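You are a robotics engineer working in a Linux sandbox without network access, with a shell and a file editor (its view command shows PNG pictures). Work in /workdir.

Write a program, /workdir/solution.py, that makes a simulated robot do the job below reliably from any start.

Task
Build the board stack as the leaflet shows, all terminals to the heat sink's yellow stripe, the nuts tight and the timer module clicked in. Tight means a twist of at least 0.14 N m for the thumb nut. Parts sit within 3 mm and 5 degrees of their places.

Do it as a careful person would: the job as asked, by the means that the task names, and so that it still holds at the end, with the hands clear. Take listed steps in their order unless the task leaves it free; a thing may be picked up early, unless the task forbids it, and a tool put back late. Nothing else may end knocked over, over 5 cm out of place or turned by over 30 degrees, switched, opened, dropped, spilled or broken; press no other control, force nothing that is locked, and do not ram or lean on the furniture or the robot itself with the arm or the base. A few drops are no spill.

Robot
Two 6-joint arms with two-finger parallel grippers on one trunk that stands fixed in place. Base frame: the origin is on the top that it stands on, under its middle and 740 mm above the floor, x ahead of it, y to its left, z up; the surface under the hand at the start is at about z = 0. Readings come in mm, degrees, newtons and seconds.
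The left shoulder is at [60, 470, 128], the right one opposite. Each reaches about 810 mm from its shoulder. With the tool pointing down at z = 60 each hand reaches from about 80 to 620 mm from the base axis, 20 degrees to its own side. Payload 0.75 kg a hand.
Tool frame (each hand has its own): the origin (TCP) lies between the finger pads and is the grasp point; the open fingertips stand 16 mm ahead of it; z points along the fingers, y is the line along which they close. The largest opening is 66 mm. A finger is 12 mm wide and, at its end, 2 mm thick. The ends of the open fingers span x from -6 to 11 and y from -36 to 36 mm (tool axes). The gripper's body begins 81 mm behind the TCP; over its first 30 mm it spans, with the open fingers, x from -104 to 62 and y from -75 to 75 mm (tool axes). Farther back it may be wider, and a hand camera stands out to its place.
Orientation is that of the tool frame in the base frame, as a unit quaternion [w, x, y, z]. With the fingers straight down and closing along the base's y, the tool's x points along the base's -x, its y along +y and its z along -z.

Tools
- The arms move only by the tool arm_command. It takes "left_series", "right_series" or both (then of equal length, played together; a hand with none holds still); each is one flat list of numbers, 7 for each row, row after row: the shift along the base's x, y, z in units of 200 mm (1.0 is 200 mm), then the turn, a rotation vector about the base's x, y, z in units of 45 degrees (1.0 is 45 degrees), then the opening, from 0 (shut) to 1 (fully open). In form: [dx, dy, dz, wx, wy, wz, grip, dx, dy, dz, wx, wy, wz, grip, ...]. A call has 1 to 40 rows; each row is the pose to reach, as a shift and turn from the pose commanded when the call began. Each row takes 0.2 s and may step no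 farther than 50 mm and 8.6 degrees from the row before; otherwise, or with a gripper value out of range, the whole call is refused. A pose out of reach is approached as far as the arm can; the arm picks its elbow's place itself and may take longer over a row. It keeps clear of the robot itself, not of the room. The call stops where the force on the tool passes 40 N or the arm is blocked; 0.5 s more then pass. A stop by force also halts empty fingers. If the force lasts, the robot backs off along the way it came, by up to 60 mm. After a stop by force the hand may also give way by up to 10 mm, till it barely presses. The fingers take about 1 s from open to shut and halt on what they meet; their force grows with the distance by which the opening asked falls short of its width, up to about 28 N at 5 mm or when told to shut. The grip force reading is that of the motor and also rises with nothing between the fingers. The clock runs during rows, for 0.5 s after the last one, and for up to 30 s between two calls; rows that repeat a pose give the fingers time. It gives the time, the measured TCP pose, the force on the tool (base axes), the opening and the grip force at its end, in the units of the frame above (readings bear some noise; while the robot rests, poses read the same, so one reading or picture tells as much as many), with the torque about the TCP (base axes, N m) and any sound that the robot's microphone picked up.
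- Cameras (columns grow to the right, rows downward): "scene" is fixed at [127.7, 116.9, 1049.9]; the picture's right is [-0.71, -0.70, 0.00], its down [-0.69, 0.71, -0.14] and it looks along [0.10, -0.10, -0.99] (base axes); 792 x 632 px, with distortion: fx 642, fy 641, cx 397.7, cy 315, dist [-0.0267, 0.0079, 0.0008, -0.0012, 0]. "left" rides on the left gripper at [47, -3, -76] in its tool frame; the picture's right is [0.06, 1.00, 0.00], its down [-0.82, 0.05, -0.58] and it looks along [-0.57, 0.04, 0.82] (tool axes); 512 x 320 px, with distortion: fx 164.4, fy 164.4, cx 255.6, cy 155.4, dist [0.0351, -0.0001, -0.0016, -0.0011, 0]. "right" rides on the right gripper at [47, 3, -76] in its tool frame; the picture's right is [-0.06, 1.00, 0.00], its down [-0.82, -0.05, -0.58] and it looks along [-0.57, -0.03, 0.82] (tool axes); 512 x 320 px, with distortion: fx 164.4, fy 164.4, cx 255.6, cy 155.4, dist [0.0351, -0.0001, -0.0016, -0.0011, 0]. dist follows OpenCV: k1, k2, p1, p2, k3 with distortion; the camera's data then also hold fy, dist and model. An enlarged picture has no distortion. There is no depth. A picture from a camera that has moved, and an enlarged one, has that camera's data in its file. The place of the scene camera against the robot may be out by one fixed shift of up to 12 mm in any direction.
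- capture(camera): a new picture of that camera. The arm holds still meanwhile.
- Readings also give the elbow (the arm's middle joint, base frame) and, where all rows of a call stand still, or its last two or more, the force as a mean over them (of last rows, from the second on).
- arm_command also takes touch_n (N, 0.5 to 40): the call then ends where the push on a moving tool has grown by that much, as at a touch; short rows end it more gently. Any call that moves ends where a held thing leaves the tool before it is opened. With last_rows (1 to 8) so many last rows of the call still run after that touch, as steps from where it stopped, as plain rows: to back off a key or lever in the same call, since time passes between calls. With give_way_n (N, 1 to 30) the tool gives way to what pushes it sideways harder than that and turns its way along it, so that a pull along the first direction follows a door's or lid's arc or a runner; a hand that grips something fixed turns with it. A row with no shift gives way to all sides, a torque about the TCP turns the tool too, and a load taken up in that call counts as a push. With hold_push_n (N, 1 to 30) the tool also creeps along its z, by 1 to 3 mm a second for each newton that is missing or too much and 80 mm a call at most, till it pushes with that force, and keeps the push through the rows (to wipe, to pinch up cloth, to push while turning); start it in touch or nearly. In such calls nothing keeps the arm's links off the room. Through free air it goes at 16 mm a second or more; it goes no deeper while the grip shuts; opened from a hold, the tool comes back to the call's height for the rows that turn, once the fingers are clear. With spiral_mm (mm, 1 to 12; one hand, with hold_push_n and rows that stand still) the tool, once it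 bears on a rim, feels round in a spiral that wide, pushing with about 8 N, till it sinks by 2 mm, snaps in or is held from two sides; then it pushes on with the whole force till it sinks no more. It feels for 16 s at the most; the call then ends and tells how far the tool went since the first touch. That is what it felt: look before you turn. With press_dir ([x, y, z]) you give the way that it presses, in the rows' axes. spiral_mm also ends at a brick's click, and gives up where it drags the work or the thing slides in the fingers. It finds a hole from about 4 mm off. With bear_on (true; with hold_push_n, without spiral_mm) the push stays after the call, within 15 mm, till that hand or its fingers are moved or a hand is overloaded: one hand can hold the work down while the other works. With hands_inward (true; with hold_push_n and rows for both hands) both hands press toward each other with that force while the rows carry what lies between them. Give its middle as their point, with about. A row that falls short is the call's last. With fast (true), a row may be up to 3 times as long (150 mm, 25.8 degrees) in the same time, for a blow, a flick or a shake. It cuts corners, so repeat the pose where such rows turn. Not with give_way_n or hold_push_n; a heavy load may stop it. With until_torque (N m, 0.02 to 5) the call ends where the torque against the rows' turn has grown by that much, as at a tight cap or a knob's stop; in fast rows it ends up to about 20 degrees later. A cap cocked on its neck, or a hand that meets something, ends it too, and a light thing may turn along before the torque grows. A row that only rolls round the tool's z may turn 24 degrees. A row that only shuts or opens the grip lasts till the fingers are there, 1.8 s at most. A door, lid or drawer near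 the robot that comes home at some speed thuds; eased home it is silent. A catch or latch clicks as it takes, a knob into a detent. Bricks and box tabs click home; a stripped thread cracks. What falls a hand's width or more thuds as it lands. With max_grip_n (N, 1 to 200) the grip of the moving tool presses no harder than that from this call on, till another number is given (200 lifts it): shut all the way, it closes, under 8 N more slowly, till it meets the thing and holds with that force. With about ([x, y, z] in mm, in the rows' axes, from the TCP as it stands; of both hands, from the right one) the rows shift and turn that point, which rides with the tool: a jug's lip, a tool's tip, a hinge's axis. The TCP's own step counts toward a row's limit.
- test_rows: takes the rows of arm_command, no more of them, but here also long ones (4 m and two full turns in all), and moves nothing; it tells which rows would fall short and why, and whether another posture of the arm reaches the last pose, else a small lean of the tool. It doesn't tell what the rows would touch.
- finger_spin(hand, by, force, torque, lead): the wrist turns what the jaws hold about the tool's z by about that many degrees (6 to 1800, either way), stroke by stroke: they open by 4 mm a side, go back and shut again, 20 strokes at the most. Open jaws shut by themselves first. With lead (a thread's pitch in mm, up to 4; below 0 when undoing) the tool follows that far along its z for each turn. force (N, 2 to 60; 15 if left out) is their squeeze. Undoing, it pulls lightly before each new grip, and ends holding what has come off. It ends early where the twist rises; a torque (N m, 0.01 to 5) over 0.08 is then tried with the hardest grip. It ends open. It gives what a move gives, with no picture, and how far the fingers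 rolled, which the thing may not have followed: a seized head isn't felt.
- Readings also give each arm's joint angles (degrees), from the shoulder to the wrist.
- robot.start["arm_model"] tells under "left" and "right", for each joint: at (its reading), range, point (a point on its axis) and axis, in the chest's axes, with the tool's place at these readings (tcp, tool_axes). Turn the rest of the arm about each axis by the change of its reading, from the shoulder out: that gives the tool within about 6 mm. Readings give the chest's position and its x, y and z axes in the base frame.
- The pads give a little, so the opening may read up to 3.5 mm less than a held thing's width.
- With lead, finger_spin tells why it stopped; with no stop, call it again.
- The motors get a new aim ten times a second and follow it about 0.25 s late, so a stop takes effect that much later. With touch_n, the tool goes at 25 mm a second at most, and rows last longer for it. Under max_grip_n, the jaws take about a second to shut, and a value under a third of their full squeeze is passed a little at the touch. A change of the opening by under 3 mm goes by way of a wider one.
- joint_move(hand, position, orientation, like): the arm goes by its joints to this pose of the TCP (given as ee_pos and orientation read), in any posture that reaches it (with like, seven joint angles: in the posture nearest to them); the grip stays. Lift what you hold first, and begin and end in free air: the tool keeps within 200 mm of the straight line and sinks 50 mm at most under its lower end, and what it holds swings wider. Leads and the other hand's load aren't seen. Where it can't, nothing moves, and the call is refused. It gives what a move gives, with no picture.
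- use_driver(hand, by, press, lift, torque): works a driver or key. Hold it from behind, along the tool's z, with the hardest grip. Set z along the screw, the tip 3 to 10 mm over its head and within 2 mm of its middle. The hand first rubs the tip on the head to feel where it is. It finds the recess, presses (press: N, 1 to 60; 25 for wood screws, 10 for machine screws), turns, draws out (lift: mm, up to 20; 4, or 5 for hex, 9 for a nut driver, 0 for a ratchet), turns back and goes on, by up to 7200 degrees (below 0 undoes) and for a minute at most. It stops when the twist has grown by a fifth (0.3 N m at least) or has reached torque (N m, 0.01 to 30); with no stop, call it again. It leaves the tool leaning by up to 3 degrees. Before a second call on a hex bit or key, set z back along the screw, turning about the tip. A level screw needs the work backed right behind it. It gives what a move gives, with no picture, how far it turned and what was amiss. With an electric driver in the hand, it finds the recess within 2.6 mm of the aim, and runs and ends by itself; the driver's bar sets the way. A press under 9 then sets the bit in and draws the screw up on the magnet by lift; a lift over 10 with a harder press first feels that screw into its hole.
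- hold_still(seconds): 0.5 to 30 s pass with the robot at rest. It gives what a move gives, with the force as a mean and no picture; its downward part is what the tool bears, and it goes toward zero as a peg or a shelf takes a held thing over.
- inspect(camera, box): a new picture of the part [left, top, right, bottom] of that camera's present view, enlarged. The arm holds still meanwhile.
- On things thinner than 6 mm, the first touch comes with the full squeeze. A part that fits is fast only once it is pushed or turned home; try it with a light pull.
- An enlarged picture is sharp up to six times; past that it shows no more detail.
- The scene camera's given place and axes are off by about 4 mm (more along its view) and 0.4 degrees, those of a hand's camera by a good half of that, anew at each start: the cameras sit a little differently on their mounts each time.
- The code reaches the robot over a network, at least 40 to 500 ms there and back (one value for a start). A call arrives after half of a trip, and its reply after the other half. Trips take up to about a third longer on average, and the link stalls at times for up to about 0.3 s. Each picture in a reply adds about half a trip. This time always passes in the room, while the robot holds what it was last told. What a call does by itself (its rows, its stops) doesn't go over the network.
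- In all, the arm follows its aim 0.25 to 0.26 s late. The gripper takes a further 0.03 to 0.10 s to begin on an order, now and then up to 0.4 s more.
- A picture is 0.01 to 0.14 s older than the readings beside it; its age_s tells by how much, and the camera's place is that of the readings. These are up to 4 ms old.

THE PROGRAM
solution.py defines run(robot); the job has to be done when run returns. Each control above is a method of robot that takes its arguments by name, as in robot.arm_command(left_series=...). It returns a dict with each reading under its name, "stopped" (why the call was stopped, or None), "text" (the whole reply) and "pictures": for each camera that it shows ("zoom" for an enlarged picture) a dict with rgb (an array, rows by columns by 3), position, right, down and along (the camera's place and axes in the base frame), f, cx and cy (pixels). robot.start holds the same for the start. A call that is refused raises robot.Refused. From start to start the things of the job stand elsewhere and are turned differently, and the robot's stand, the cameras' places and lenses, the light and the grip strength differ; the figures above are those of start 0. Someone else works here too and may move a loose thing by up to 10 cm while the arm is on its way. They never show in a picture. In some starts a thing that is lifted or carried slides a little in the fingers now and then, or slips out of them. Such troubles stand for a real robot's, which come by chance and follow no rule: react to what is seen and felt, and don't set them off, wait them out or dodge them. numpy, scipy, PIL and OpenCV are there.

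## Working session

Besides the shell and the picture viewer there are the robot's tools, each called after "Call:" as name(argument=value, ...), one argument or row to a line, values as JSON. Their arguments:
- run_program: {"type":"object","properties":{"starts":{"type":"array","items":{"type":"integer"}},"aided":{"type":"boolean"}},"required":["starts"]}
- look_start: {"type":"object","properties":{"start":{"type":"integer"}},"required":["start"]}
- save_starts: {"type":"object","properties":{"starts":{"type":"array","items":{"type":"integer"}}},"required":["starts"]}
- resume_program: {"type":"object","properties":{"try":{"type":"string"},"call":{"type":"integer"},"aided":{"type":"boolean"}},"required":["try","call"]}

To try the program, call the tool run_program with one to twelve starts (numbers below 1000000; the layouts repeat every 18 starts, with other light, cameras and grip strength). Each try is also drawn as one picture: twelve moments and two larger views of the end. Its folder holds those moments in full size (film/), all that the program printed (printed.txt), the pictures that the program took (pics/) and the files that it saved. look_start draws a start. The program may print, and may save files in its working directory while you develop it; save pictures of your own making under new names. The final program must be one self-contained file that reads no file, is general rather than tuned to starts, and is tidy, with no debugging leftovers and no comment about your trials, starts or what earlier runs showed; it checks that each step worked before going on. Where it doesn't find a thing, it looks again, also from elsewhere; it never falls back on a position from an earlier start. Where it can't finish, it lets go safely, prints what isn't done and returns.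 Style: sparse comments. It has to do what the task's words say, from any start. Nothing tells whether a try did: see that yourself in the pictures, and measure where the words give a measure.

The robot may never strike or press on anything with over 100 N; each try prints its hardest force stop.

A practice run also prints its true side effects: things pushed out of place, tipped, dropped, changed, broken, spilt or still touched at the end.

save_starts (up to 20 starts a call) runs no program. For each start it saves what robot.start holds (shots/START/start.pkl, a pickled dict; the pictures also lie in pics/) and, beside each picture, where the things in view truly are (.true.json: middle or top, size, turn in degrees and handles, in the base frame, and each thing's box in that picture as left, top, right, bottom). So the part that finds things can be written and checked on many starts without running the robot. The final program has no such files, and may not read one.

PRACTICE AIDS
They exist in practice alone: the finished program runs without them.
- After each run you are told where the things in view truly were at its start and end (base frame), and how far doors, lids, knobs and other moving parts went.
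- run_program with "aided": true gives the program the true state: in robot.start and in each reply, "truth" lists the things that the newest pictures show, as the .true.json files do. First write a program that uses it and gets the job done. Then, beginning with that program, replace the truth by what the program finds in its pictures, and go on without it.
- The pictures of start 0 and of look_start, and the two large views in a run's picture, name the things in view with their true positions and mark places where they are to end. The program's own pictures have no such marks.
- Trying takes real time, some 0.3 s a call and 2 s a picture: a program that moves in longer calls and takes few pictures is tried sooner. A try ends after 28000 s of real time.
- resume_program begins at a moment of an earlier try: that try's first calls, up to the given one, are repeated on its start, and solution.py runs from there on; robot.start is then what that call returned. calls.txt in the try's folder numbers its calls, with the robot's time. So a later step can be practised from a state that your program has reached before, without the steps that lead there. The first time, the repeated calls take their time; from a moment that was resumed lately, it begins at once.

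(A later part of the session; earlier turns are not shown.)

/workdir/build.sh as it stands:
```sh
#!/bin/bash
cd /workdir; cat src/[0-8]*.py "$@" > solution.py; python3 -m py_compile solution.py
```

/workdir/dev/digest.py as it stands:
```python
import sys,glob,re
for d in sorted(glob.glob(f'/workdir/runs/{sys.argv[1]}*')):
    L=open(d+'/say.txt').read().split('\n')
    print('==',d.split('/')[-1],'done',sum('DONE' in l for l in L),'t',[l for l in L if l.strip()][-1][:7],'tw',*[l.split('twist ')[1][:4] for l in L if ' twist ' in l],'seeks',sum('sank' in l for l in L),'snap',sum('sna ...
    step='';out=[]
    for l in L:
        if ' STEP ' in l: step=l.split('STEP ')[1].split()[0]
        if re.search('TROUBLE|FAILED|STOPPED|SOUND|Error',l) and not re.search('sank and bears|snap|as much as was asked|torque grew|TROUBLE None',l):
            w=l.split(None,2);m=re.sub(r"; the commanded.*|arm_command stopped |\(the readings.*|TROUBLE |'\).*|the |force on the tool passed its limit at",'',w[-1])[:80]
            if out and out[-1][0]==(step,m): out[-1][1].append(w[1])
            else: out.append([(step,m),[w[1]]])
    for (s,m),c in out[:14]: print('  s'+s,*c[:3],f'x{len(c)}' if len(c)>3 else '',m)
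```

```bash
cd /workdir && ls && ls runs | tail -15 && python3 dev/digest.py 041 | cut -c1-220 | head -200
```

```text
__pycache__
build.sh
dev
mont.py
pics
runs
shots
solution.py
src
start0
tmp
039_start121
039_start122
040_start106
041_start123
041_start124
041_start125
041_start126
041_start127
041_start128
041_start129
041_start130
041_start131
041_start132
041_start133
041_start134
== 041_start123 done 16 t 1458.9  tw 0.23 0.24 0.26 0.24 seeks 10 snap 1
  s0 c40  SOUND heard: thud
  s0 c41  Slip('tan board has fallen
  s13 c502  SOUND heard: thud
  s13 c503  Slip('thumb nut has fallen
  s15 c682  Trouble('timer module sits askew in fingers
== 041_start124 done 16 t 1440.9  tw 0.20 0.19 0.20 0.20 seeks 3 snap 1
  s2 c88  Slip('spacer has fallen
  s9 c292  Mistake('spacer was not where it was expected
  s10 c324  Slip('blue board has fallen
  s14 c600  SOUND heard: thud
  s14 c601  Slip('thumb nut has fallen
== 041_start125 done 16 t 1389.7  tw 0.21 0.21 0.25 0.25 seeks 4 snap 1
  s4 c139  SOUND heard: thud
  s4 c140  Slip('spacer has fallen
  s8 c257  Mistake('spacer was not where it was expected
  s10 c315  Slip('blue board has fallen
  s10 c348  STOPPED in row 5 (right hand): held thing left tool
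  s10 c348  Slip('blue board has fallen
  s14 c628  Slip('thumb nut has fallen
== 041_start126 done 16 t 1139.7  tw 0.24 0.27 0.24 0.26 seeks 1 snap 1
  s10 c276  Slip('blue board has fallen
  s11 c300  Slip('thumb nut has fallen
== 041_start127 done 16 t 1268.4  tw 0.18 0.20 0.18 0.18 seeks 1 snap 1
  s1 c57  Mistake('spacer was not where it was expected
  s4 c137  Slip('spacer has fallen
  s5 c199  Slip('green board has fallen
  s12 c451  Slip('thumb nut has fallen
== 041_start128 done 16 t 1600.8  tw 0.24 0.23 0.25 0.24 seeks 1 snap 1
  s5 c162  Slip('green board has fallen
  s7 c223  Mistake('spacer was not where it was expected
  s13 c471  SOUND heard: thud
  s13 c472  Slip('thumb nut has fallen
  s15 c677  SOUND heard: thud
  s15 c678  Slip('timer module has fallen
== 041_start129 done 16 t 1190.7  tw 0.26 0.25 0.25 0.25 seeks 1 snap 1
  s0 c41  Slip('tan board has fallen
  s9 c278  Slip('spacer has fallen
  s14 c535  Slip('thumb nut has fallen
== 041_start130 done 16 t 1250.7  tw 0.24 0.20 0.23 0.23 seeks 1 snap 1
  s5 c153  Slip('green board has fallen
  s7 c215  Mistake('spacer was not where it was expected
  s7 c225  SOUND heard: thud
  s7 c226  Slip('spacer has fallen
  s12 c409  SOUND heard: thud
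  s12 c410  Slip('thumb nut has fallen
== 041_start131 done 9 t  894.2  tw seeks 1 snap 0
  s4 c125  Mistake('spacer was not where it was expected
  s4 c136  Trouble('fingers did not get round spacer
  s5 c190  Slip('green board has fallen
  s7 c246 c250  Mistake('spacer was not where it was expected
  s7 c262  Slip('spacer has fallen
  s7 c302 c306 c310 x4 Mistake('spacer was not where it was expected
  s8 c344  Mistake('spacer was not where it was expected
  s9 c373 c460 c468  Mistake('spacer was not where it was expected
  s9 c532  FAILED Lost('no spacer was found
== 041_start132 done 16 t 1775.4  tw 0.25 0.24 0.23 0.23 seeks 8 snap 1
  s4 c128  Mistake('spacer was not where it was expected
  s6 c180  Mistake('spacer was not where it was expected
  s7 c217  Slip('spacer has fallen
  s10 c305  SOUND heard: thud
  s10 c306  Slip('blue board has fallen
  s10 c321 c334 c343  Trouble('arm was stopped on its way
  s10 c344  STOPPED hold_still stopped (left hand):  40 N 
  s10 c430  Trouble('fingers did not get round blue board
  s11 c471  Trouble('fingers did not get round thumb nut
  s12 c581  SOUND heard: thud
  s12 c582  Slip('thumb nut has fallen
== 041_start133 done 16 t 1435.0  tw 0.26 0.28 0.24 0.26 seeks 6 snap 1
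  s4 c126  Mistake('spacer was not where it was expected
  s7 c202  STOPPED short ["row 4 (row 4: arm would meet robot's body; short by 4.0 mm and 0
  s7 c202  Trouble('arm was stopped on its way
  s8 c234  Mistake('spacer was not where it was expected
  s9 c263  Mistake('spacer was not where it was expected
  s10 c296  Slip('blue board has fallen
  s13 c539  SOUND heard: thud
  s13 c540 c557  Slip('thumb nut has fallen
  s13 c559  STOPPED in row 1 (right hand): held thing left tool
  s15 c735  SOUND heard: thud
  s15 c736  Slip('timer module has fallen
== 041_start134 done 16 t 1267.5  tw 0.18 0.20 0.18 0.18 seeks 1 snap 1
  s2 c85  Slip('spacer has fallen
  s5 c167  Mistake('green board has moved
  s5 c180  Slip('green board has fallen
  s6 c215  Mistake('spacer was not where it was expected
  s12 c421  SOUND heard: thud
  s12 c422  Slip('thumb nut has fallen
```

```bash
cd /workdir && ./build.sh && python3 dev/lint.py; wc -l solution.py; mkdir -p tmp/src_042 && cp src/*.py tmp/src_042/ && grep -n "open(\|pickle\|truth\|say(" solution.py | head
```

```text
unused globals ['run']
unused attrs ['__lt__']
unknown attrs ['FIRM', 'LIGHT', 'LOOSE', 'REACH']
long lines 0
2334 solution.py
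1691:    def into_the_open(self, part, clutter):
1719:            return self.into_the_open(part, clutter)
1728:        return min(best, self.into_the_open(part, clutter)) if best.cost > 25 else best
```

Call:
run_program(
  starts=[135,136,137,138,139,140,141,142,143,144,145,146],
)

```text
start 135: the program ran to its end; ended at 772 s after 469 calls; force stops 0; side effects: none; picture: runs/042_start135/film.png
truly, at the start (base frame, mm): stacking board middle [447.0, 313.0, 16.0], turned -100.0 degrees; stacking board middle [124.0, 309.0, 17.0], turned -177.0 degrees; stacking board middle [277.0, 288.0, 23.0], turned 77.0 degrees; spacer middle [385.0, 103.0, 6.0], turned -180.0 degrees; spacer middle [218.0, 17.0, 12.0], turned -160.0 degrees; spacer middle [487.0, -327.0, 12.0], turned -136.0 degrees; spacer middle [469.0, -140.0, 12.0], turned 30.0 degrees; spacer middle [175.0, -227.0, 12.0], turned 30.0 degrees; spacer middle [239.0, -34.0, 12.0], turned -100.0 degrees; spacer middle [477.0, -32.0, 12.0], turned 90.0 degrees; spacer middle [399.0, -135.0, 12.0], turned 161.0 degrees; thumb nut middle [231.0, -388.0, 7.0], turned -118.0 degrees; thumb nut middle [497.0, -95.0, 7.0], turned -135.0 degrees; thumb nut middle [430.0, 5.0, 7.0], turned -150.0 degrees; thumb nut middle [172.0, -181.0, 7.0], turned -13.0 degrees; timer module middle [169.0, 25.0, 14.0], turned 175.0 degrees
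truly, at the end (base frame, mm): stacking board middle [359.0, -10.0, 41.0], turned -90.0 degrees; stacking board middle [359.0, -10.0, 68.0], turned -90.0 degrees; stacking board middle [363.0, -10.0, 93.0], turned -90.0 degrees; spacer middle [337.0, 54.0, 46.0], turned 52.0 degrees; spacer middle [381.0, 54.0, 46.0], turned -175.0 degrees; spacer middle [336.0, 54.0, 73.0], turned 32.0 degrees; spacer middle [337.0, -72.0, 46.0], turned 7.0 degrees; spacer middle [380.0, 54.0, 73.0], turned -83.0 degrees; spacer middle [380.0, -72.0, 73.0], turned 86.0 degrees; spacer middle [336.0, -73.0, 73.0], turned 148.0 degrees; thumb nut middle [231.0, -388.0, 7.0], turned -118.0 degrees; thumb nut middle [497.0, -95.0, 7.0], turned -135.0 degrees; thumb nut middle [430.0, 5.0, 7.0], turned -150.0 degrees; thumb nut middle [172.0, -181.0, 7.0], turned -13.0 degrees; timer module middle [169.0, 25.0, 14.0], turned 175.0 degrees; board rest middle [284.0, 272.0, 7.0], turned -98.0 degrees
Stopped, as the fingers did not get round the blue board. Not done: blue board, thumb nut, thumb nut, thumb nut, thumb nut, timer module.

start 136: the program ran to its end; ended at 963 s after 594 calls; force stops 0; side effects: none; picture: runs/042_start136/film.png
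truly, at the start (base frame, mm): stacking board middle [397.0, 383.0, 19.0], turned 29.0 degrees; stacking board middle [124.0, 262.0, 17.0], turned -149.0 degrees; stacking board middle [299.0, 289.0, 23.0], turned -73.0 degrees; spacer middle [263.0, -254.0, 12.0], turned -91.0 degrees; spacer middle [263.0, -53.0, 12.0], turned -69.0 degrees; spacer middle [476.0, -313.0, 12.0], turned 74.0 degrees; spacer middle [379.0, 115.0, 12.0], turned -26.0 degrees; spacer middle [386.0, 170.0, 12.0], turned 59.0 degrees; spacer middle [268.0, -393.0, 12.0], turned 149.0 degrees; thumb nut middle [183.0, -129.0, 7.0], turned 86.0 degrees; thumb nut middle [453.0, -48.0, 7.0], turned -118.0 degrees; thumb nut middle [484.0, -429.0, 7.0], turned -37.0 degrees; timer module middle [157.0, -12.0, 14.0], turned 128.0 degrees; heat sink middle [358.0, -10.0, 49.0], turned -90.0 degrees; peg plate middle [361.0, -260.0, 7.0], turned -90.0 degrees; board rest middle [299.0, 289.0, 7.0], turned -73.0 degrees
truly, at the end (base frame, mm): stacking board middle [358.0, -9.0, 41.0], turned -90.0 degrees; stacking board middle [358.0, -9.0, 68.0], turned -90.0 degrees; stacking board middle [358.0, -9.0, 94.0], turned -91.0 degrees; spacer middle [336.0, -72.0, 73.0], turned -78.0 degrees; spacer middle [380.0, 53.0, 73.0], turned -55.0 degrees; spacer middle [336.0, -72.0, 46.0], turned 108.0 degrees; spacer middle [337.0, 54.0, 73.0], turned 156.0 degrees; spacer middle [337.0, 54.0, 46.0], turned -24.0 degrees; spacer middle [380.0, 53.0, 46.0], turned 17.0 degrees; thumb nut middle [183.0, -129.0, 7.0], turned 86.0 degrees; thumb nut middle [336.0, 54.0, 94.0], turned 37.0 degrees; thumb nut middle [164.0, -290.0, 7.0], turned -125.0 degrees; thumb nut middle [380.0, 54.0, 94.0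], turned 166.0 degrees; timer module middle [157.0, -12.0, 14.0], turned 128.0 degrees; board rest middle [299.0, 289.0, 7.0], turned -73.0 degrees; peg plate middle [361.0, -260.0, 7.0], turned -90.0 degrees
Stopped, as no thumb nut was found. Not done: thumb nut, thumb nut, timer module.

start 137: the program ran to its end; ended at 1390 s after 781 calls; force stops 0; side effects: none; picture: runs/042_start137/film.png
truly, at the start (base frame, mm): stacking board middle [471.0, 370.0, 9.0], turned 165.0 degrees; stacking board middle [183.0, 230.0, 18.0], turned -22.0 degrees; stacking board middle [410.0, 183.0, 9.0], turned 17.0 degrees; spacer middle [460.0, 11.0, 12.0], turned -92.0 degrees; spacer middle [520.0, -298.0, 12.0], turned 71.0 degrees; spacer middle [487.0, -304.0, 12.0], turned -170.0 degrees; spacer middle [188.0, -217.0, 12.0], turned 152.0 degrees; spacer middle [467.0, -87.0, 12.0], turned -160.0 degrees; spacer middle [495.0, -117.0, 12.0], turned -160.0 degrees; spacer middle [163.0, -339.0, 12.0], turned -32.0 degrees; spacer middle [463.0, -231.0, 12.0], turned 133.0 degrees; thumb nut middle [261.0, -225.0, 7.0], turned 14.0 degrees; thumb nut middle [477.0, -24.0, 7.0], turned -164.0 degrees; thumb nut middle [192.0, -284.0, 7.0], turned -34.0 degrees; thumb nut middle [183.0, -149.0, 7.0], turned -90.0 degrees; timer module middle [427.0, -45.0, 14.0], turned -125.0 degrees
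truly, at the end (base frame, mm): stacking board middle [358.0, -9.0, 41.0], turned -90.0 degrees; stacking board middle [358.0, -9.0, 67.0], turned -90.0 degrees; stacking board middle [358.0, -9.0, 94.0], turned -90.0 degrees; spacer middle [336.0, -72.0, 73.0], turned -157.0 degrees; spacer middle [380.0, -72.0, 46.0], turned 119.0 degrees; spacer middle [337.0, -72.0, 46.0], turned -142.0 degrees; spacer middle [336.0, 54.0, 46.0], turned -161.0 degrees; spacer middle [336.0, 54.0, 73.0], turned -144.0 degrees; spacer middle [380.0, -72.0, 73.0], turned -146.0 degrees; thumb nut middle [336.0, 54.0, 94.0], turned -18.0 degrees; thumb nut middle [336.0, -72.0, 94.0], turned -38.0 degrees; thumb nut middle [380.0, -72.0, 94.0], turned 57.0 degrees; thumb nut middle [380.0, 54.0, 94.0], turned 63.0 degrees; timer module middle [370.0, -9.0, 102.0], turned -90.0 degrees; peg plate middle [361.0, -260.0, 7.0], turned -90.0 degrees; board rest middle [353.0, 278.0, 7.0], turned -89.0 degrees

start 138: the program ran to its end; ended at 1083 s after 600 calls; force stops 0; side effects: none; picture: runs/042_start138/film.png
truly, at the start (base frame, mm): stacking board middle [299.0, 345.0, 19.0], turned -106.0 degrees; stacking board middle [6.0, 241.0, 16.0], turned 151.0 degrees; stacking board middle [207.0, 274.0, 23.0], turned -93.0 degrees; spacer middle [382.0, -45.0, 12.0], turned -132.0 degrees; spacer middle [352.0, 137.0, 12.0], turned -53.0 degrees; spacer middle [126.0, 30.0, 12.0], turned -12.0 degrees; spacer middle [146.0, -240.0, 12.0], turned 52.0 degrees; spacer middle [387.0, 30.0, 12.0], turned -103.0 degrees; spacer middle [278.0, -201.0, 18.0], turned -143.0 degrees; spacer middle [324.0, -237.0, 18.0], turned 3.0 degrees; spacer middle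 [376.0, -182.0, 12.0], turned -132.0 degrees; thumb nut middle [151.0, -171.0, 7.0], turned 40.0 degrees; thumb nut middle [12.0, -148.0, 7.0], turned 146.0 degrees; thumb nut middle [72.0, -299.0, 7.0], turned 177.0 degrees; thumb nut middle [286.0, -439.0, 7.0], turned 57.0 degrees; timer module middle [375.0, -225.0, 14.0], turned -103.0 degrees
truly, at the end (base frame, mm): stacking board middle [258.0, -11.0, 41.0], turned -90.0 degrees; stacking board middle [257.0, -10.0, 67.0], turned -90.0 degrees; stacking board middle [257.0, -11.0, 94.0], turned -90.0 degrees; spacer middle [236.0, -73.0, 73.0], turned -118.0 degrees; spacer middle [279.0, 53.0, 46.0], turned -68.0 degrees; spacer middle [235.0, 53.0, 46.0], turned 2.0 degrees; spacer middle [279.0, -73.0, 73.0], turned 37.0 degrees; spacer middle [279.0, 53.0, 73.0], turned -105.0 degrees; spacer middle [236.0, 52.0, 73.0], turned -133.0 degrees; spacer middle [235.0, -73.0, 46.0], turned 38.0 degrees; spacer middle [280.0, -73.0, 46.0], turned -116.0 degrees; thumb nut middle [235.0, 53.0, 94.0], turned 141.0 degrees; thumb nut middle [235.0, -73.0, 94.0], turned -180.0 degrees; thumb nut middle [279.0, -73.0, 94.0], turned -117.0 degrees; thumb nut middle [279.0, 53.0, 94.0], turned -105.0 degrees; timer module middle [269.0, -10.0, 102.0], turned -91.0 degrees

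start 139: the program ran to its end; ended at 1455 s after 679 calls; force stops 0; side effects: none; picture: runs/042_start139/film.png
truly, at the start (base frame, mm): stacking board middle [266.0, 337.0, 23.0], turned -4.0 degrees; stacking board middle [48.0, 310.0, 23.0], turned -70.0 degrees; stacking board middle [150.0, 285.0, 23.0], turned -83.0 degrees; spacer middle [227.0, -128.0, 6.0], turned 6.0 degrees; spacer middle [224.0, -300.0, 18.0], turned 75.0 degrees; spacer middle [382.0, -158.0, 12.0], turned 29.0 degrees; spacer middle [282.0, -204.0, 18.0], turned 88.0 degrees; spacer middle [285.0, 148.0, 12.0], turned 168.0 degrees; spacer middle [164.0, -114.0, 12.0], turned 71.0 degrees; spacer middle [371.0, -369.0, 12.0], turned -81.0 degrees; spacer middle [394.0, 19.0, 12.0], turned -134.0 degrees; thumb nut middle [74.0, -356.0, 7.0], turned -133.0 degrees; thumb nut middle [139.0, -78.0, 7.0], turned -84.0 degrees; thumb nut middle [59.0, -138.0, 7.0], turned -94.0 degrees; thumb nut middle [353.0, -7.0, 7.0], turned -93.0 degrees; timer module middle [444.0, -367.0, 14.0], turned 11.0 degrees
truly, at the end (base frame, mm): stacking board middle [258.0, -10.0, 41.0], turned -90.0 degrees; stacking board middle [258.0, -10.0, 67.0], turned -90.0 degrees; stacking board middle [258.0, -10.0, 94.0], turned -90.0 degrees; spacer middle [236.0, -74.0, 73.0], turned 36.0 degrees; spacer middle [236.0, 52.0, 73.0], turned 99.0 degrees; spacer middle [237.0, -73.0, 46.0], turned 58.0 degrees; spacer middle [280.0, 53.0, 46.0], turned 148.0 degrees; spacer middle [280.0, 52.0, 73.0], turned 71.0 degrees; spacer middle [280.0, -74.0, 46.0], turned -36.0 degrees; spacer middle [236.0, 53.0, 46.0], turned -150.0 degrees; thumb nut middle [236.0,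 -73.0, 94.0], turned 162.0 degrees; thumb nut middle [281.0, 53.0, 94.0], turned -98.0 degrees; thumb nut middle [237.0, 53.0, 94.0], turned -4.0 degrees; thumb nut middle [280.0, -73.0, 94.0], turned -133.0 degrees; timer module middle [270.0, -10.0, 102.0], turned -90.0 degrees; peg plate middle [260.0, -260.0, 7.0], turned -90.0 degrees

start 140: the program ran to its end; ended at 1838 s after 1085 calls; force stops 0; side effects: none; picture: runs/042_start140/film.png
truly, at the start (base frame, mm): stacking board middle [331.0, 346.0, 21.0], turned -30.0 degrees; stacking board middle [30.0, 287.0, 18.0], turned -32.0 degrees; stacking board middle [195.0, 320.0, 23.0], turned -94.0 degrees; spacer middle [298.0, -74.0, 18.0], turned 72.0 degrees; spacer middle [108.0, -60.0, 12.0], turned 157.0 degrees; spacer middle [80.0, 28.0, 12.0], turned 142.0 degrees; spacer middle [377.0, -85.0, 12.0], turned 146.0 degrees; spacer middle [397.0, -135.0, 12.0], turned -158.0 degrees; spacer middle [253.0, -126.0, 18.0], turned 62.0 degrees; spacer middle [328.0, -111.0, 18.0], turned 48.0 degrees; thumb nut middle [260.0, 224.0, 7.0], turned -52.0 degrees; thumb nut middle [160.0, -307.0, 7.0], turned 149.0 degrees; thumb nut middle [380.0, 1.0, 7.0], turned -21.0 degrees; timer module middle [164.0, 93.0, 14.0], turned -176.0 degrees; peg plate middle [261.0, -160.0, 7.0], turned -90.0 degrees; heat sink middle [258.0, 90.0, 49.0], turned -90.0 degrees
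truly, at the end (base frame, mm): stacking board middle [259.0, 89.0, 41.0], turned -90.0 degrees; stacking board middle [259.0, 89.0, 67.0], turned -90.0 degrees; stacking board middle [258.0, 89.0, 94.0], turned -91.0 degrees; spacer middle [280.0, 152.0, 73.0], turned 87.0 degrees; spacer middle [237.0, 152.0, 46.0], turned -175.0 degrees; spacer middle [281.0, 152.0, 46.0], turned 172.0 degrees; spacer middle [236.0, 152.0, 73.0], turned 172.0 degrees; spacer middle [280.0, 26.0, 73.0], turned -146.0 degrees; spacer middle [236.0, 27.0, 73.0], turned 51.0 degrees; spacer middle [280.0, 27.0, 46.0], turned 48.0 degrees; spacer middle [237.0, 26.0, 46.0], turned 56.0 degrees; thumb nut middle [237.0, 153.0, 94.0], turned 68.0 degrees; thumb nut middle [236.0, 27.0, 94.0], turned 115.0 degrees; thumb nut middle [281.0, 152.0, 94.0], turned 117.0 degrees; thumb nut middle [280.0, 26.0, 94.0], turned -99.0 degrees; timer module middle [270.0, 89.0, 102.0], turned -91.0 degrees

start 141: the program ran to its end; ended at 1100 s after 615 calls; force stops 0; side effects: none; picture: runs/042_start141/film.png
truly, at the start (base frame, mm): stacking board middle [370.0, 250.0, 23.0], turned 62.0 degrees; stacking board middle [93.0, 301.0, 17.0], turned 10.0 degrees; stacking board middle [254.0, 234.0, 19.0], turned -118.0 degrees; spacer middle [422.0, 54.0, 12.0], turned 111.0 degrees; spacer middle [337.0, -90.0, 12.0], turned -135.0 degrees; spacer middle [425.0, -309.0, 12.0], turned 23.0 degrees; spacer middle [218.0, 42.0, 12.0], turned -169.0 degrees; spacer middle [436.0, -139.0, 12.0], turned -149.0 degrees; spacer middle [395.0, 119.0, 12.0], turned 21.0 degrees; spacer middle [428.0, -341.0, 12.0], turned -26.0 degrees; spacer middle [228.0,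 -56.0, 12.0], turned 149.0 degrees; thumb nut middle [476.0, -302.0, 7.0], turned 151.0 degrees; thumb nut middle [215.0, 93.0, 7.0], turned 161.0 degrees; thumb nut middle [438.0, -184.0, 7.0], turned 169.0 degrees; thumb nut middle [530.0, -183.0, 7.0], turned 41.0 degrees; timer module middle [402.0, -37.0, 14.0], turned 76.0 degrees
truly, at the end (base frame, mm): stacking board middle [309.0, 39.0, 41.0], turned -90.0 degrees; stacking board middle [308.0, 39.0, 67.0], turned -91.0 degrees; stacking board middle [308.0, 40.0, 94.0], turned -91.0 degrees; spacer middle [287.0, 103.0, 73.0], turned 97.0 degrees; spacer middle [286.0, -23.0, 73.0], turned -120.0 degrees; spacer middle [329.0, -23.0, 46.0], turned 52.0 degrees; spacer middle [330.0, -23.0, 73.0], turned -137.0 degrees; spacer middle [287.0, 102.0, 46.0], turned 21.0 degrees; spacer middle [286.0, -23.0, 46.0], turned 17.0 degrees; thumb nut middle [287.0, 103.0, 94.0], turned -26.0 degrees; thumb nut middle [331.0, 102.0, 94.0], turned -85.0 degrees; thumb nut middle [330.0, -24.0, 94.0], turned -94.0 degrees; thumb nut middle [286.0, -23.0, 94.0], turned 119.0 degrees; timer module middle [320.0, 40.0, 102.0], turned -91.0 degrees; board rest middle [281.0, 313.0, 7.0], turned -105.0 degrees; peg plate middle [310.0, -210.0, 7.0], turned -90.0 degrees

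start 142: the program ran to its end; ended at 1162 s after 559 calls; force stops 0; side effects: none; picture: runs/042_start142/film.png
truly, at the start (base frame, mm): stacking board middle [430.0, 363.0, 9.0], turned -53.0 degrees; stacking board middle [266.0, 388.0, 17.0], turned -28.0 degrees; stacking board middle [84.0, 235.0, 9.0], turned 73.0 degrees; spacer middle [107.0, -33.0, 12.0], turned -49.0 degrees; spacer middle [373.0, 56.0, 12.0], turned -12.0 degrees; spacer middle [374.0, -190.0, 12.0], turned -69.0 degrees; spacer middle [35.0, -102.0, 12.0], turned -24.0 degrees; spacer middle [254.0, 186.0, 12.0], turned -121.0 degrees; spacer middle [160.0, 48.0, 12.0], turned -105.0 degrees; spacer middle [332.0, -336.0, 12.0], turned -3.0 degrees; spacer middle [63.0, -195.0, 12.0], turned -24.0 degrees; thumb nut middle [223.0, -72.0, 7.0], turned -11.0 degrees; thumb nut middle [311.0, -302.0, 13.0], turned 108.0 degrees; thumb nut middle [285.0, -146.0, 13.0], turned -34.0 degrees; thumb nut middle [149.0, 1.0, 7.0], turned -4.0 degrees; timer module middle [144.0, -114.0, 14.0], turned -62.0 degrees
truly, at the end (base frame, mm): stacking board middle [259.0, 40.0, 41.0], turned -90.0 degrees; stacking board middle [258.0, 40.0, 67.0], turned -90.0 degrees; stacking board middle [258.0, 40.0, 94.0], turned -90.0 degrees; spacer middle [236.0, 103.0, 73.0], turned -28.0 degrees; spacer middle [236.0, -23.0, 46.0], turned -37.0 degrees; spacer middle [236.0, 103.0, 46.0], turned -136.0 degrees; spacer middle [280.0, -22.0, 46.0], turned 28.0 degrees; thumb nut middle [236.0, 104.0, 94.0], turned -30.0 degrees; thumb nut middle [280.0, -22.0, 94.0], turned -126.0 degrees; thumb nut middle [236.0, -22.0, 94.0], turned 83.0 degrees; thumb nut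 middle [280.0, 104.0, 94.0], turned 119.0 degrees; timer module middle [269.0, 40.0, 102.0], turned -90.0 degrees; board rest middle [268.0, 300.0, 7.0], turned -90.0 degrees; peg plate middle [260.0, -210.0, 7.0], turned -90.0 degrees; notebook middle [518.0, 520.0, 7.0], turned -96.0 degrees; magnifying glass middle [548.0, -450.0, 9.0], turned -65.0 degrees

start 143: the program ran to its end; ended at 1294 s after 645 calls; force stops 0; side effects: none; picture: runs/042_start143/film.png
truly, at the start (base frame, mm): stacking board middle [465.0, 304.0, 12.0], turned -157.0 degrees; stacking board middle [192.0, 343.0, 20.0], turned 99.0 degrees; stacking board middle [441.0, 118.0, 9.0], turned -4.0 degrees; spacer middle [257.0, -71.0, 12.0], turned 56.0 degrees; spacer middle [269.0, 75.0, 12.0], turned -7.0 degrees; spacer middle [438.0, -133.0, 12.0], turned -8.0 degrees; spacer middle [162.0, -331.0, 12.0], turned -128.0 degrees; spacer middle [273.0, -126.0, 12.0], turned -23.0 degrees; spacer middle [562.0, -327.0, 12.0], turned 40.0 degrees; spacer middle [210.0, -151.0, 12.0], turned 82.0 degrees; spacer middle [276.0, -312.0, 6.0], turned 90.0 degrees; thumb nut middle [65.0, -154.0, 7.0], turned 17.0 degrees; thumb nut middle [235.0, -21.0, 7.0], turned 35.0 degrees; thumb nut middle [342.0, -339.0, 13.0], turned -149.0 degrees; thumb nut middle [493.0, -88.0, 7.0], turned -123.0 degrees; timer module middle [146.0, -182.0, 14.0], turned 116.0 degrees
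truly, at the end (base frame, mm): stacking board middle [358.0, -10.0, 41.0], turned -90.0 degrees; stacking board middle [358.0, -9.0, 67.0], turned -90.0 degrees; stacking board middle [359.0, -9.0, 94.0], turned -90.0 degrees; spacer middle [337.0, 54.0, 46.0], turned 71.0 degrees; spacer middle [380.0, 54.0, 46.0], turned -24.0 degrees; spacer middle [380.0, -72.0, 73.0], turned 7.0 degrees; spacer middle [336.0, -72.0, 46.0], turned -37.0 degrees; spacer middle [337.0, -72.0, 73.0], turned 83.0 degrees; spacer middle [337.0, 54.0, 73.0], turned 38.0 degrees; spacer middle [381.0, -71.0, 46.0], turned -67.0 degrees; thumb nut middle [381.0, -72.0, 94.0], turned 93.0 degrees; thumb nut middle [381.0, 54.0, 94.0], turned 158.0 degrees; thumb nut middle [337.0, 54.0, 94.0], turned 45.0 degrees; thumb nut middle [337.0, -72.0, 94.0], turned -147.0 degrees; timer module middle [371.0, -8.0, 102.0], turned -90.0 degrees; board rest middle [307.0, 277.0, 7.0], turned -86.0 degrees

start 144: the program ran to its end; ended at 1238 s after 641 calls; force stops 0; side effects: none; picture: runs/042_start144/film.png
truly, at the start (base frame, mm): stacking board middle [469.0, 210.0, 9.0], turned 67.0 degrees; stacking board middle [200.0, 294.0, 18.0], turned -139.0 degrees; stacking board middle [340.0, 395.0, 23.0], turned -82.0 degrees; spacer middle [476.0, 83.0, 12.0], turned 100.0 degrees; spacer middle [402.0, -106.0, 18.0], turned -164.0 degrees; spacer middle [448.0, -39.0, 12.0], turned 73.0 degrees; spacer middle [412.0, -40.0, 12.0], turned -56.0 degrees; spacer middle [235.0, 135.0, 12.0], turned -120.0 degrees; spacer middle [297.0, -331.0, 12.0], turned 4.0 degrees; spacer middle [480.0, -119.0, 12.0], turned -28.0 degrees; spacer middle [465.0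, 37.0, 12.0], turned -177.0 degrees; thumb nut middle [260.0, -68.0, 7.0], turned 131.0 degrees; thumb nut middle [223.0, -265.0, 7.0], turned 155.0 degrees; thumb nut middle [319.0, -278.0, 7.0], turned -76.0 degrees; thumb nut middle [256.0, 87.0, 7.0], turned 101.0 degrees; timer module middle [255.0, 181.0, 14.0], turned 4.0 degrees
truly, at the end (base frame, mm): stacking board middle [357.0, 89.0, 41.0], turned -91.0 degrees; stacking board middle [357.0, 90.0, 67.0], turned -91.0 degrees; stacking board middle [357.0, 90.0, 94.0], turned -91.0 degrees; spacer middle [337.0, 153.0, 46.0], turned 101.0 degrees; spacer middle [336.0, 27.0, 46.0], turned -145.0 degrees; spacer middle [336.0, 27.0, 73.0], turned 87.0 degrees; spacer middle [336.0, 153.0, 73.0], turned -62.0 degrees; spacer middle [380.0, 152.0, 46.0], turned -105.0 degrees; spacer middle [380.0, 27.0, 46.0], turned 4.0 degrees; spacer middle [379.0, 27.0, 73.0], turned -13.0 degrees; thumb nut middle [337.0, 153.0, 94.0], turned 99.0 degrees; thumb nut middle [379.0, 26.0, 94.0], turned -51.0 degrees; thumb nut middle [335.0, 27.0, 94.0], turned 92.0 degrees; thumb nut middle [381.0, 152.0, 94.0], turned -140.0 degrees; timer module middle [369.0, 89.0, 102.0], turned -90.0 degrees; board rest middle [340.0, 395.0, 7.0], turned -82.0 degrees

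start 145: the program ran to its end; ended at 1105 s after 618 calls; force stops 0; side effects: none; picture: runs/042_start145/film.png
truly, at the start (base frame, mm): stacking board middle [345.0, 257.0, 21.0], turned -178.0 degrees; stacking board middle [76.0, 220.0, 17.0], turned -79.0 degrees; stacking board middle [205.0, 266.0, 23.0], turned -74.0 degrees; spacer middle [385.0, 94.0, 12.0], turned 170.0 degrees; spacer middle [374.0, -271.0, 12.0], turned -124.0 degrees; spacer middle [300.0, -172.0, 18.0], turned -144.0 degrees; spacer middle [386.0, -20.0, 12.0], turned -61.0 degrees; spacer middle [348.0, -115.0, 12.0], turned 159.0 degrees; spacer middle [80.0, -20.0, 12.0], turned -71.0 degrees; spacer middle [420.0, -209.0, 12.0], turned -56.0 degrees; thumb nut middle [115.0, -223.0, 7.0], turned 24.0 degrees; thumb nut middle [340.0, -41.0, 7.0], turned -38.0 degrees; thumb nut middle [399.0, -152.0, 7.0], turned 44.0 degrees; thumb nut middle [384.0, -90.0, 7.0], turned 118.0 degrees; timer module middle [141.0, 34.0, 14.0], turned -162.0 degrees; heat sink middle [258.0, 40.0, 49.0], turned -90.0 degrees
truly, at the end (base frame, mm): stacking board middle [258.0, 40.0, 41.0], turned -91.0 degrees; stacking board middle [258.0, 40.0, 67.0], turned -91.0 degrees; stacking board middle [258.0, 40.0, 94.0], turned -91.0 degrees; spacer middle [281.0, 102.0, 46.0], turned 154.0 degrees; spacer middle [279.0, -24.0, 46.0], turned -95.0 degrees; spacer middle [236.0, 103.0, 73.0], turned -82.0 degrees; spacer middle [235.0, -23.0, 73.0], turned 111.0 degrees; spacer middle [280.0, 102.0, 73.0], turned -59.0 degrees; spacer middle [279.0, -24.0, 73.0], turned 173.0 degrees; spacer middle [237.0, 103.0, 46.0], turned -56.0 degrees; spacer middle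 [235.0, -23.0, 46.0], turned -26.0 degrees; thumb nut middle [279.0, -23.0, 94.0], turned 108.0 degrees; thumb nut middle [280.0, 103.0, 94.0], turned -80.0 degrees; thumb nut middle [236.0, 103.0, 94.0], turned 133.0 degrees; thumb nut middle [235.0, -23.0, 94.0], turned -128.0 degrees; timer module middle [270.0, 40.0, 102.0], turned -90.0 degrees

start 146: the program ran to its end; ended at 1168 s after 642 calls; force stops 0; side effects: none; picture: runs/042_start146/film.png
truly, at the start (base frame, mm): stacking board middle [140.0, 253.0, 18.0], turned 15.0 degrees; stacking board middle [172.0, 89.0, 9.0], turned -179.0 degrees; stacking board middle [325.0, 349.0, 18.0], turned -37.0 degrees; spacer middle [447.0, -84.0, 12.0], turned 163.0 degrees; spacer middle [216.0, -215.0, 12.0], turned -119.0 degrees; spacer middle [258.0, -234.0, 12.0], turned 130.0 degrees; spacer middle [422.0, -225.0, 18.0], turned 23.0 degrees; spacer middle [242.0, -165.0, 12.0], turned -156.0 degrees; spacer middle [456.0, -379.0, 6.0], turned -11.0 degrees; spacer middle [500.0, -244.0, 6.0], turned 86.0 degrees; spacer middle [446.0, -24.0, 12.0], turned -158.0 degrees; thumb nut middle [444.0, 15.0, 7.0], turned -139.0 degrees; thumb nut middle [344.0, 132.0, 7.0], turned 75.0 degrees; thumb nut middle [308.0, -420.0, 7.0], turned -3.0 degrees; thumb nut middle [270.0, -73.0, 7.0], turned 61.0 degrees; timer module middle [116.0, -220.0, 14.0], turned -11.0 degrees
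truly, at the end (base frame, mm): stacking board middle [358.0, -10.0, 41.0], turned -90.0 degrees; stacking board middle [358.0, -10.0, 67.0], turned -90.0 degrees; stacking board middle [359.0, -10.0, 94.0], turned -90.0 degrees; spacer middle [381.0, -72.0, 73.0], turned 161.0 degrees; spacer middle [337.0, -73.0, 46.0], turned 127.0 degrees; spacer middle [381.0, 53.0, 46.0], turned 9.0 degrees; spacer middle [337.0, 53.0, 46.0], turned -109.0 degrees; spacer middle [381.0, -72.0, 46.0], turned 23.0 degrees; spacer middle [337.0, 53.0, 73.0], turned -34.0 degrees; spacer middle [337.0, -72.0, 73.0], turned -158.0 degrees; thumb nut middle [381.0, -73.0, 94.0], turned -102.0 degrees; thumb nut middle [381.0, 53.0, 94.0], turned 176.0 degrees; thumb nut middle [337.0, -73.0, 94.0], turned 54.0 degrees; thumb nut middle [337.0, 53.0, 94.0], turned 25.0 degrees; timer module middle [371.0, -10.0, 102.0], turned -90.0 degrees; board rest middle [288.0, 258.0, 7.0], turned -82.0 degrees
```

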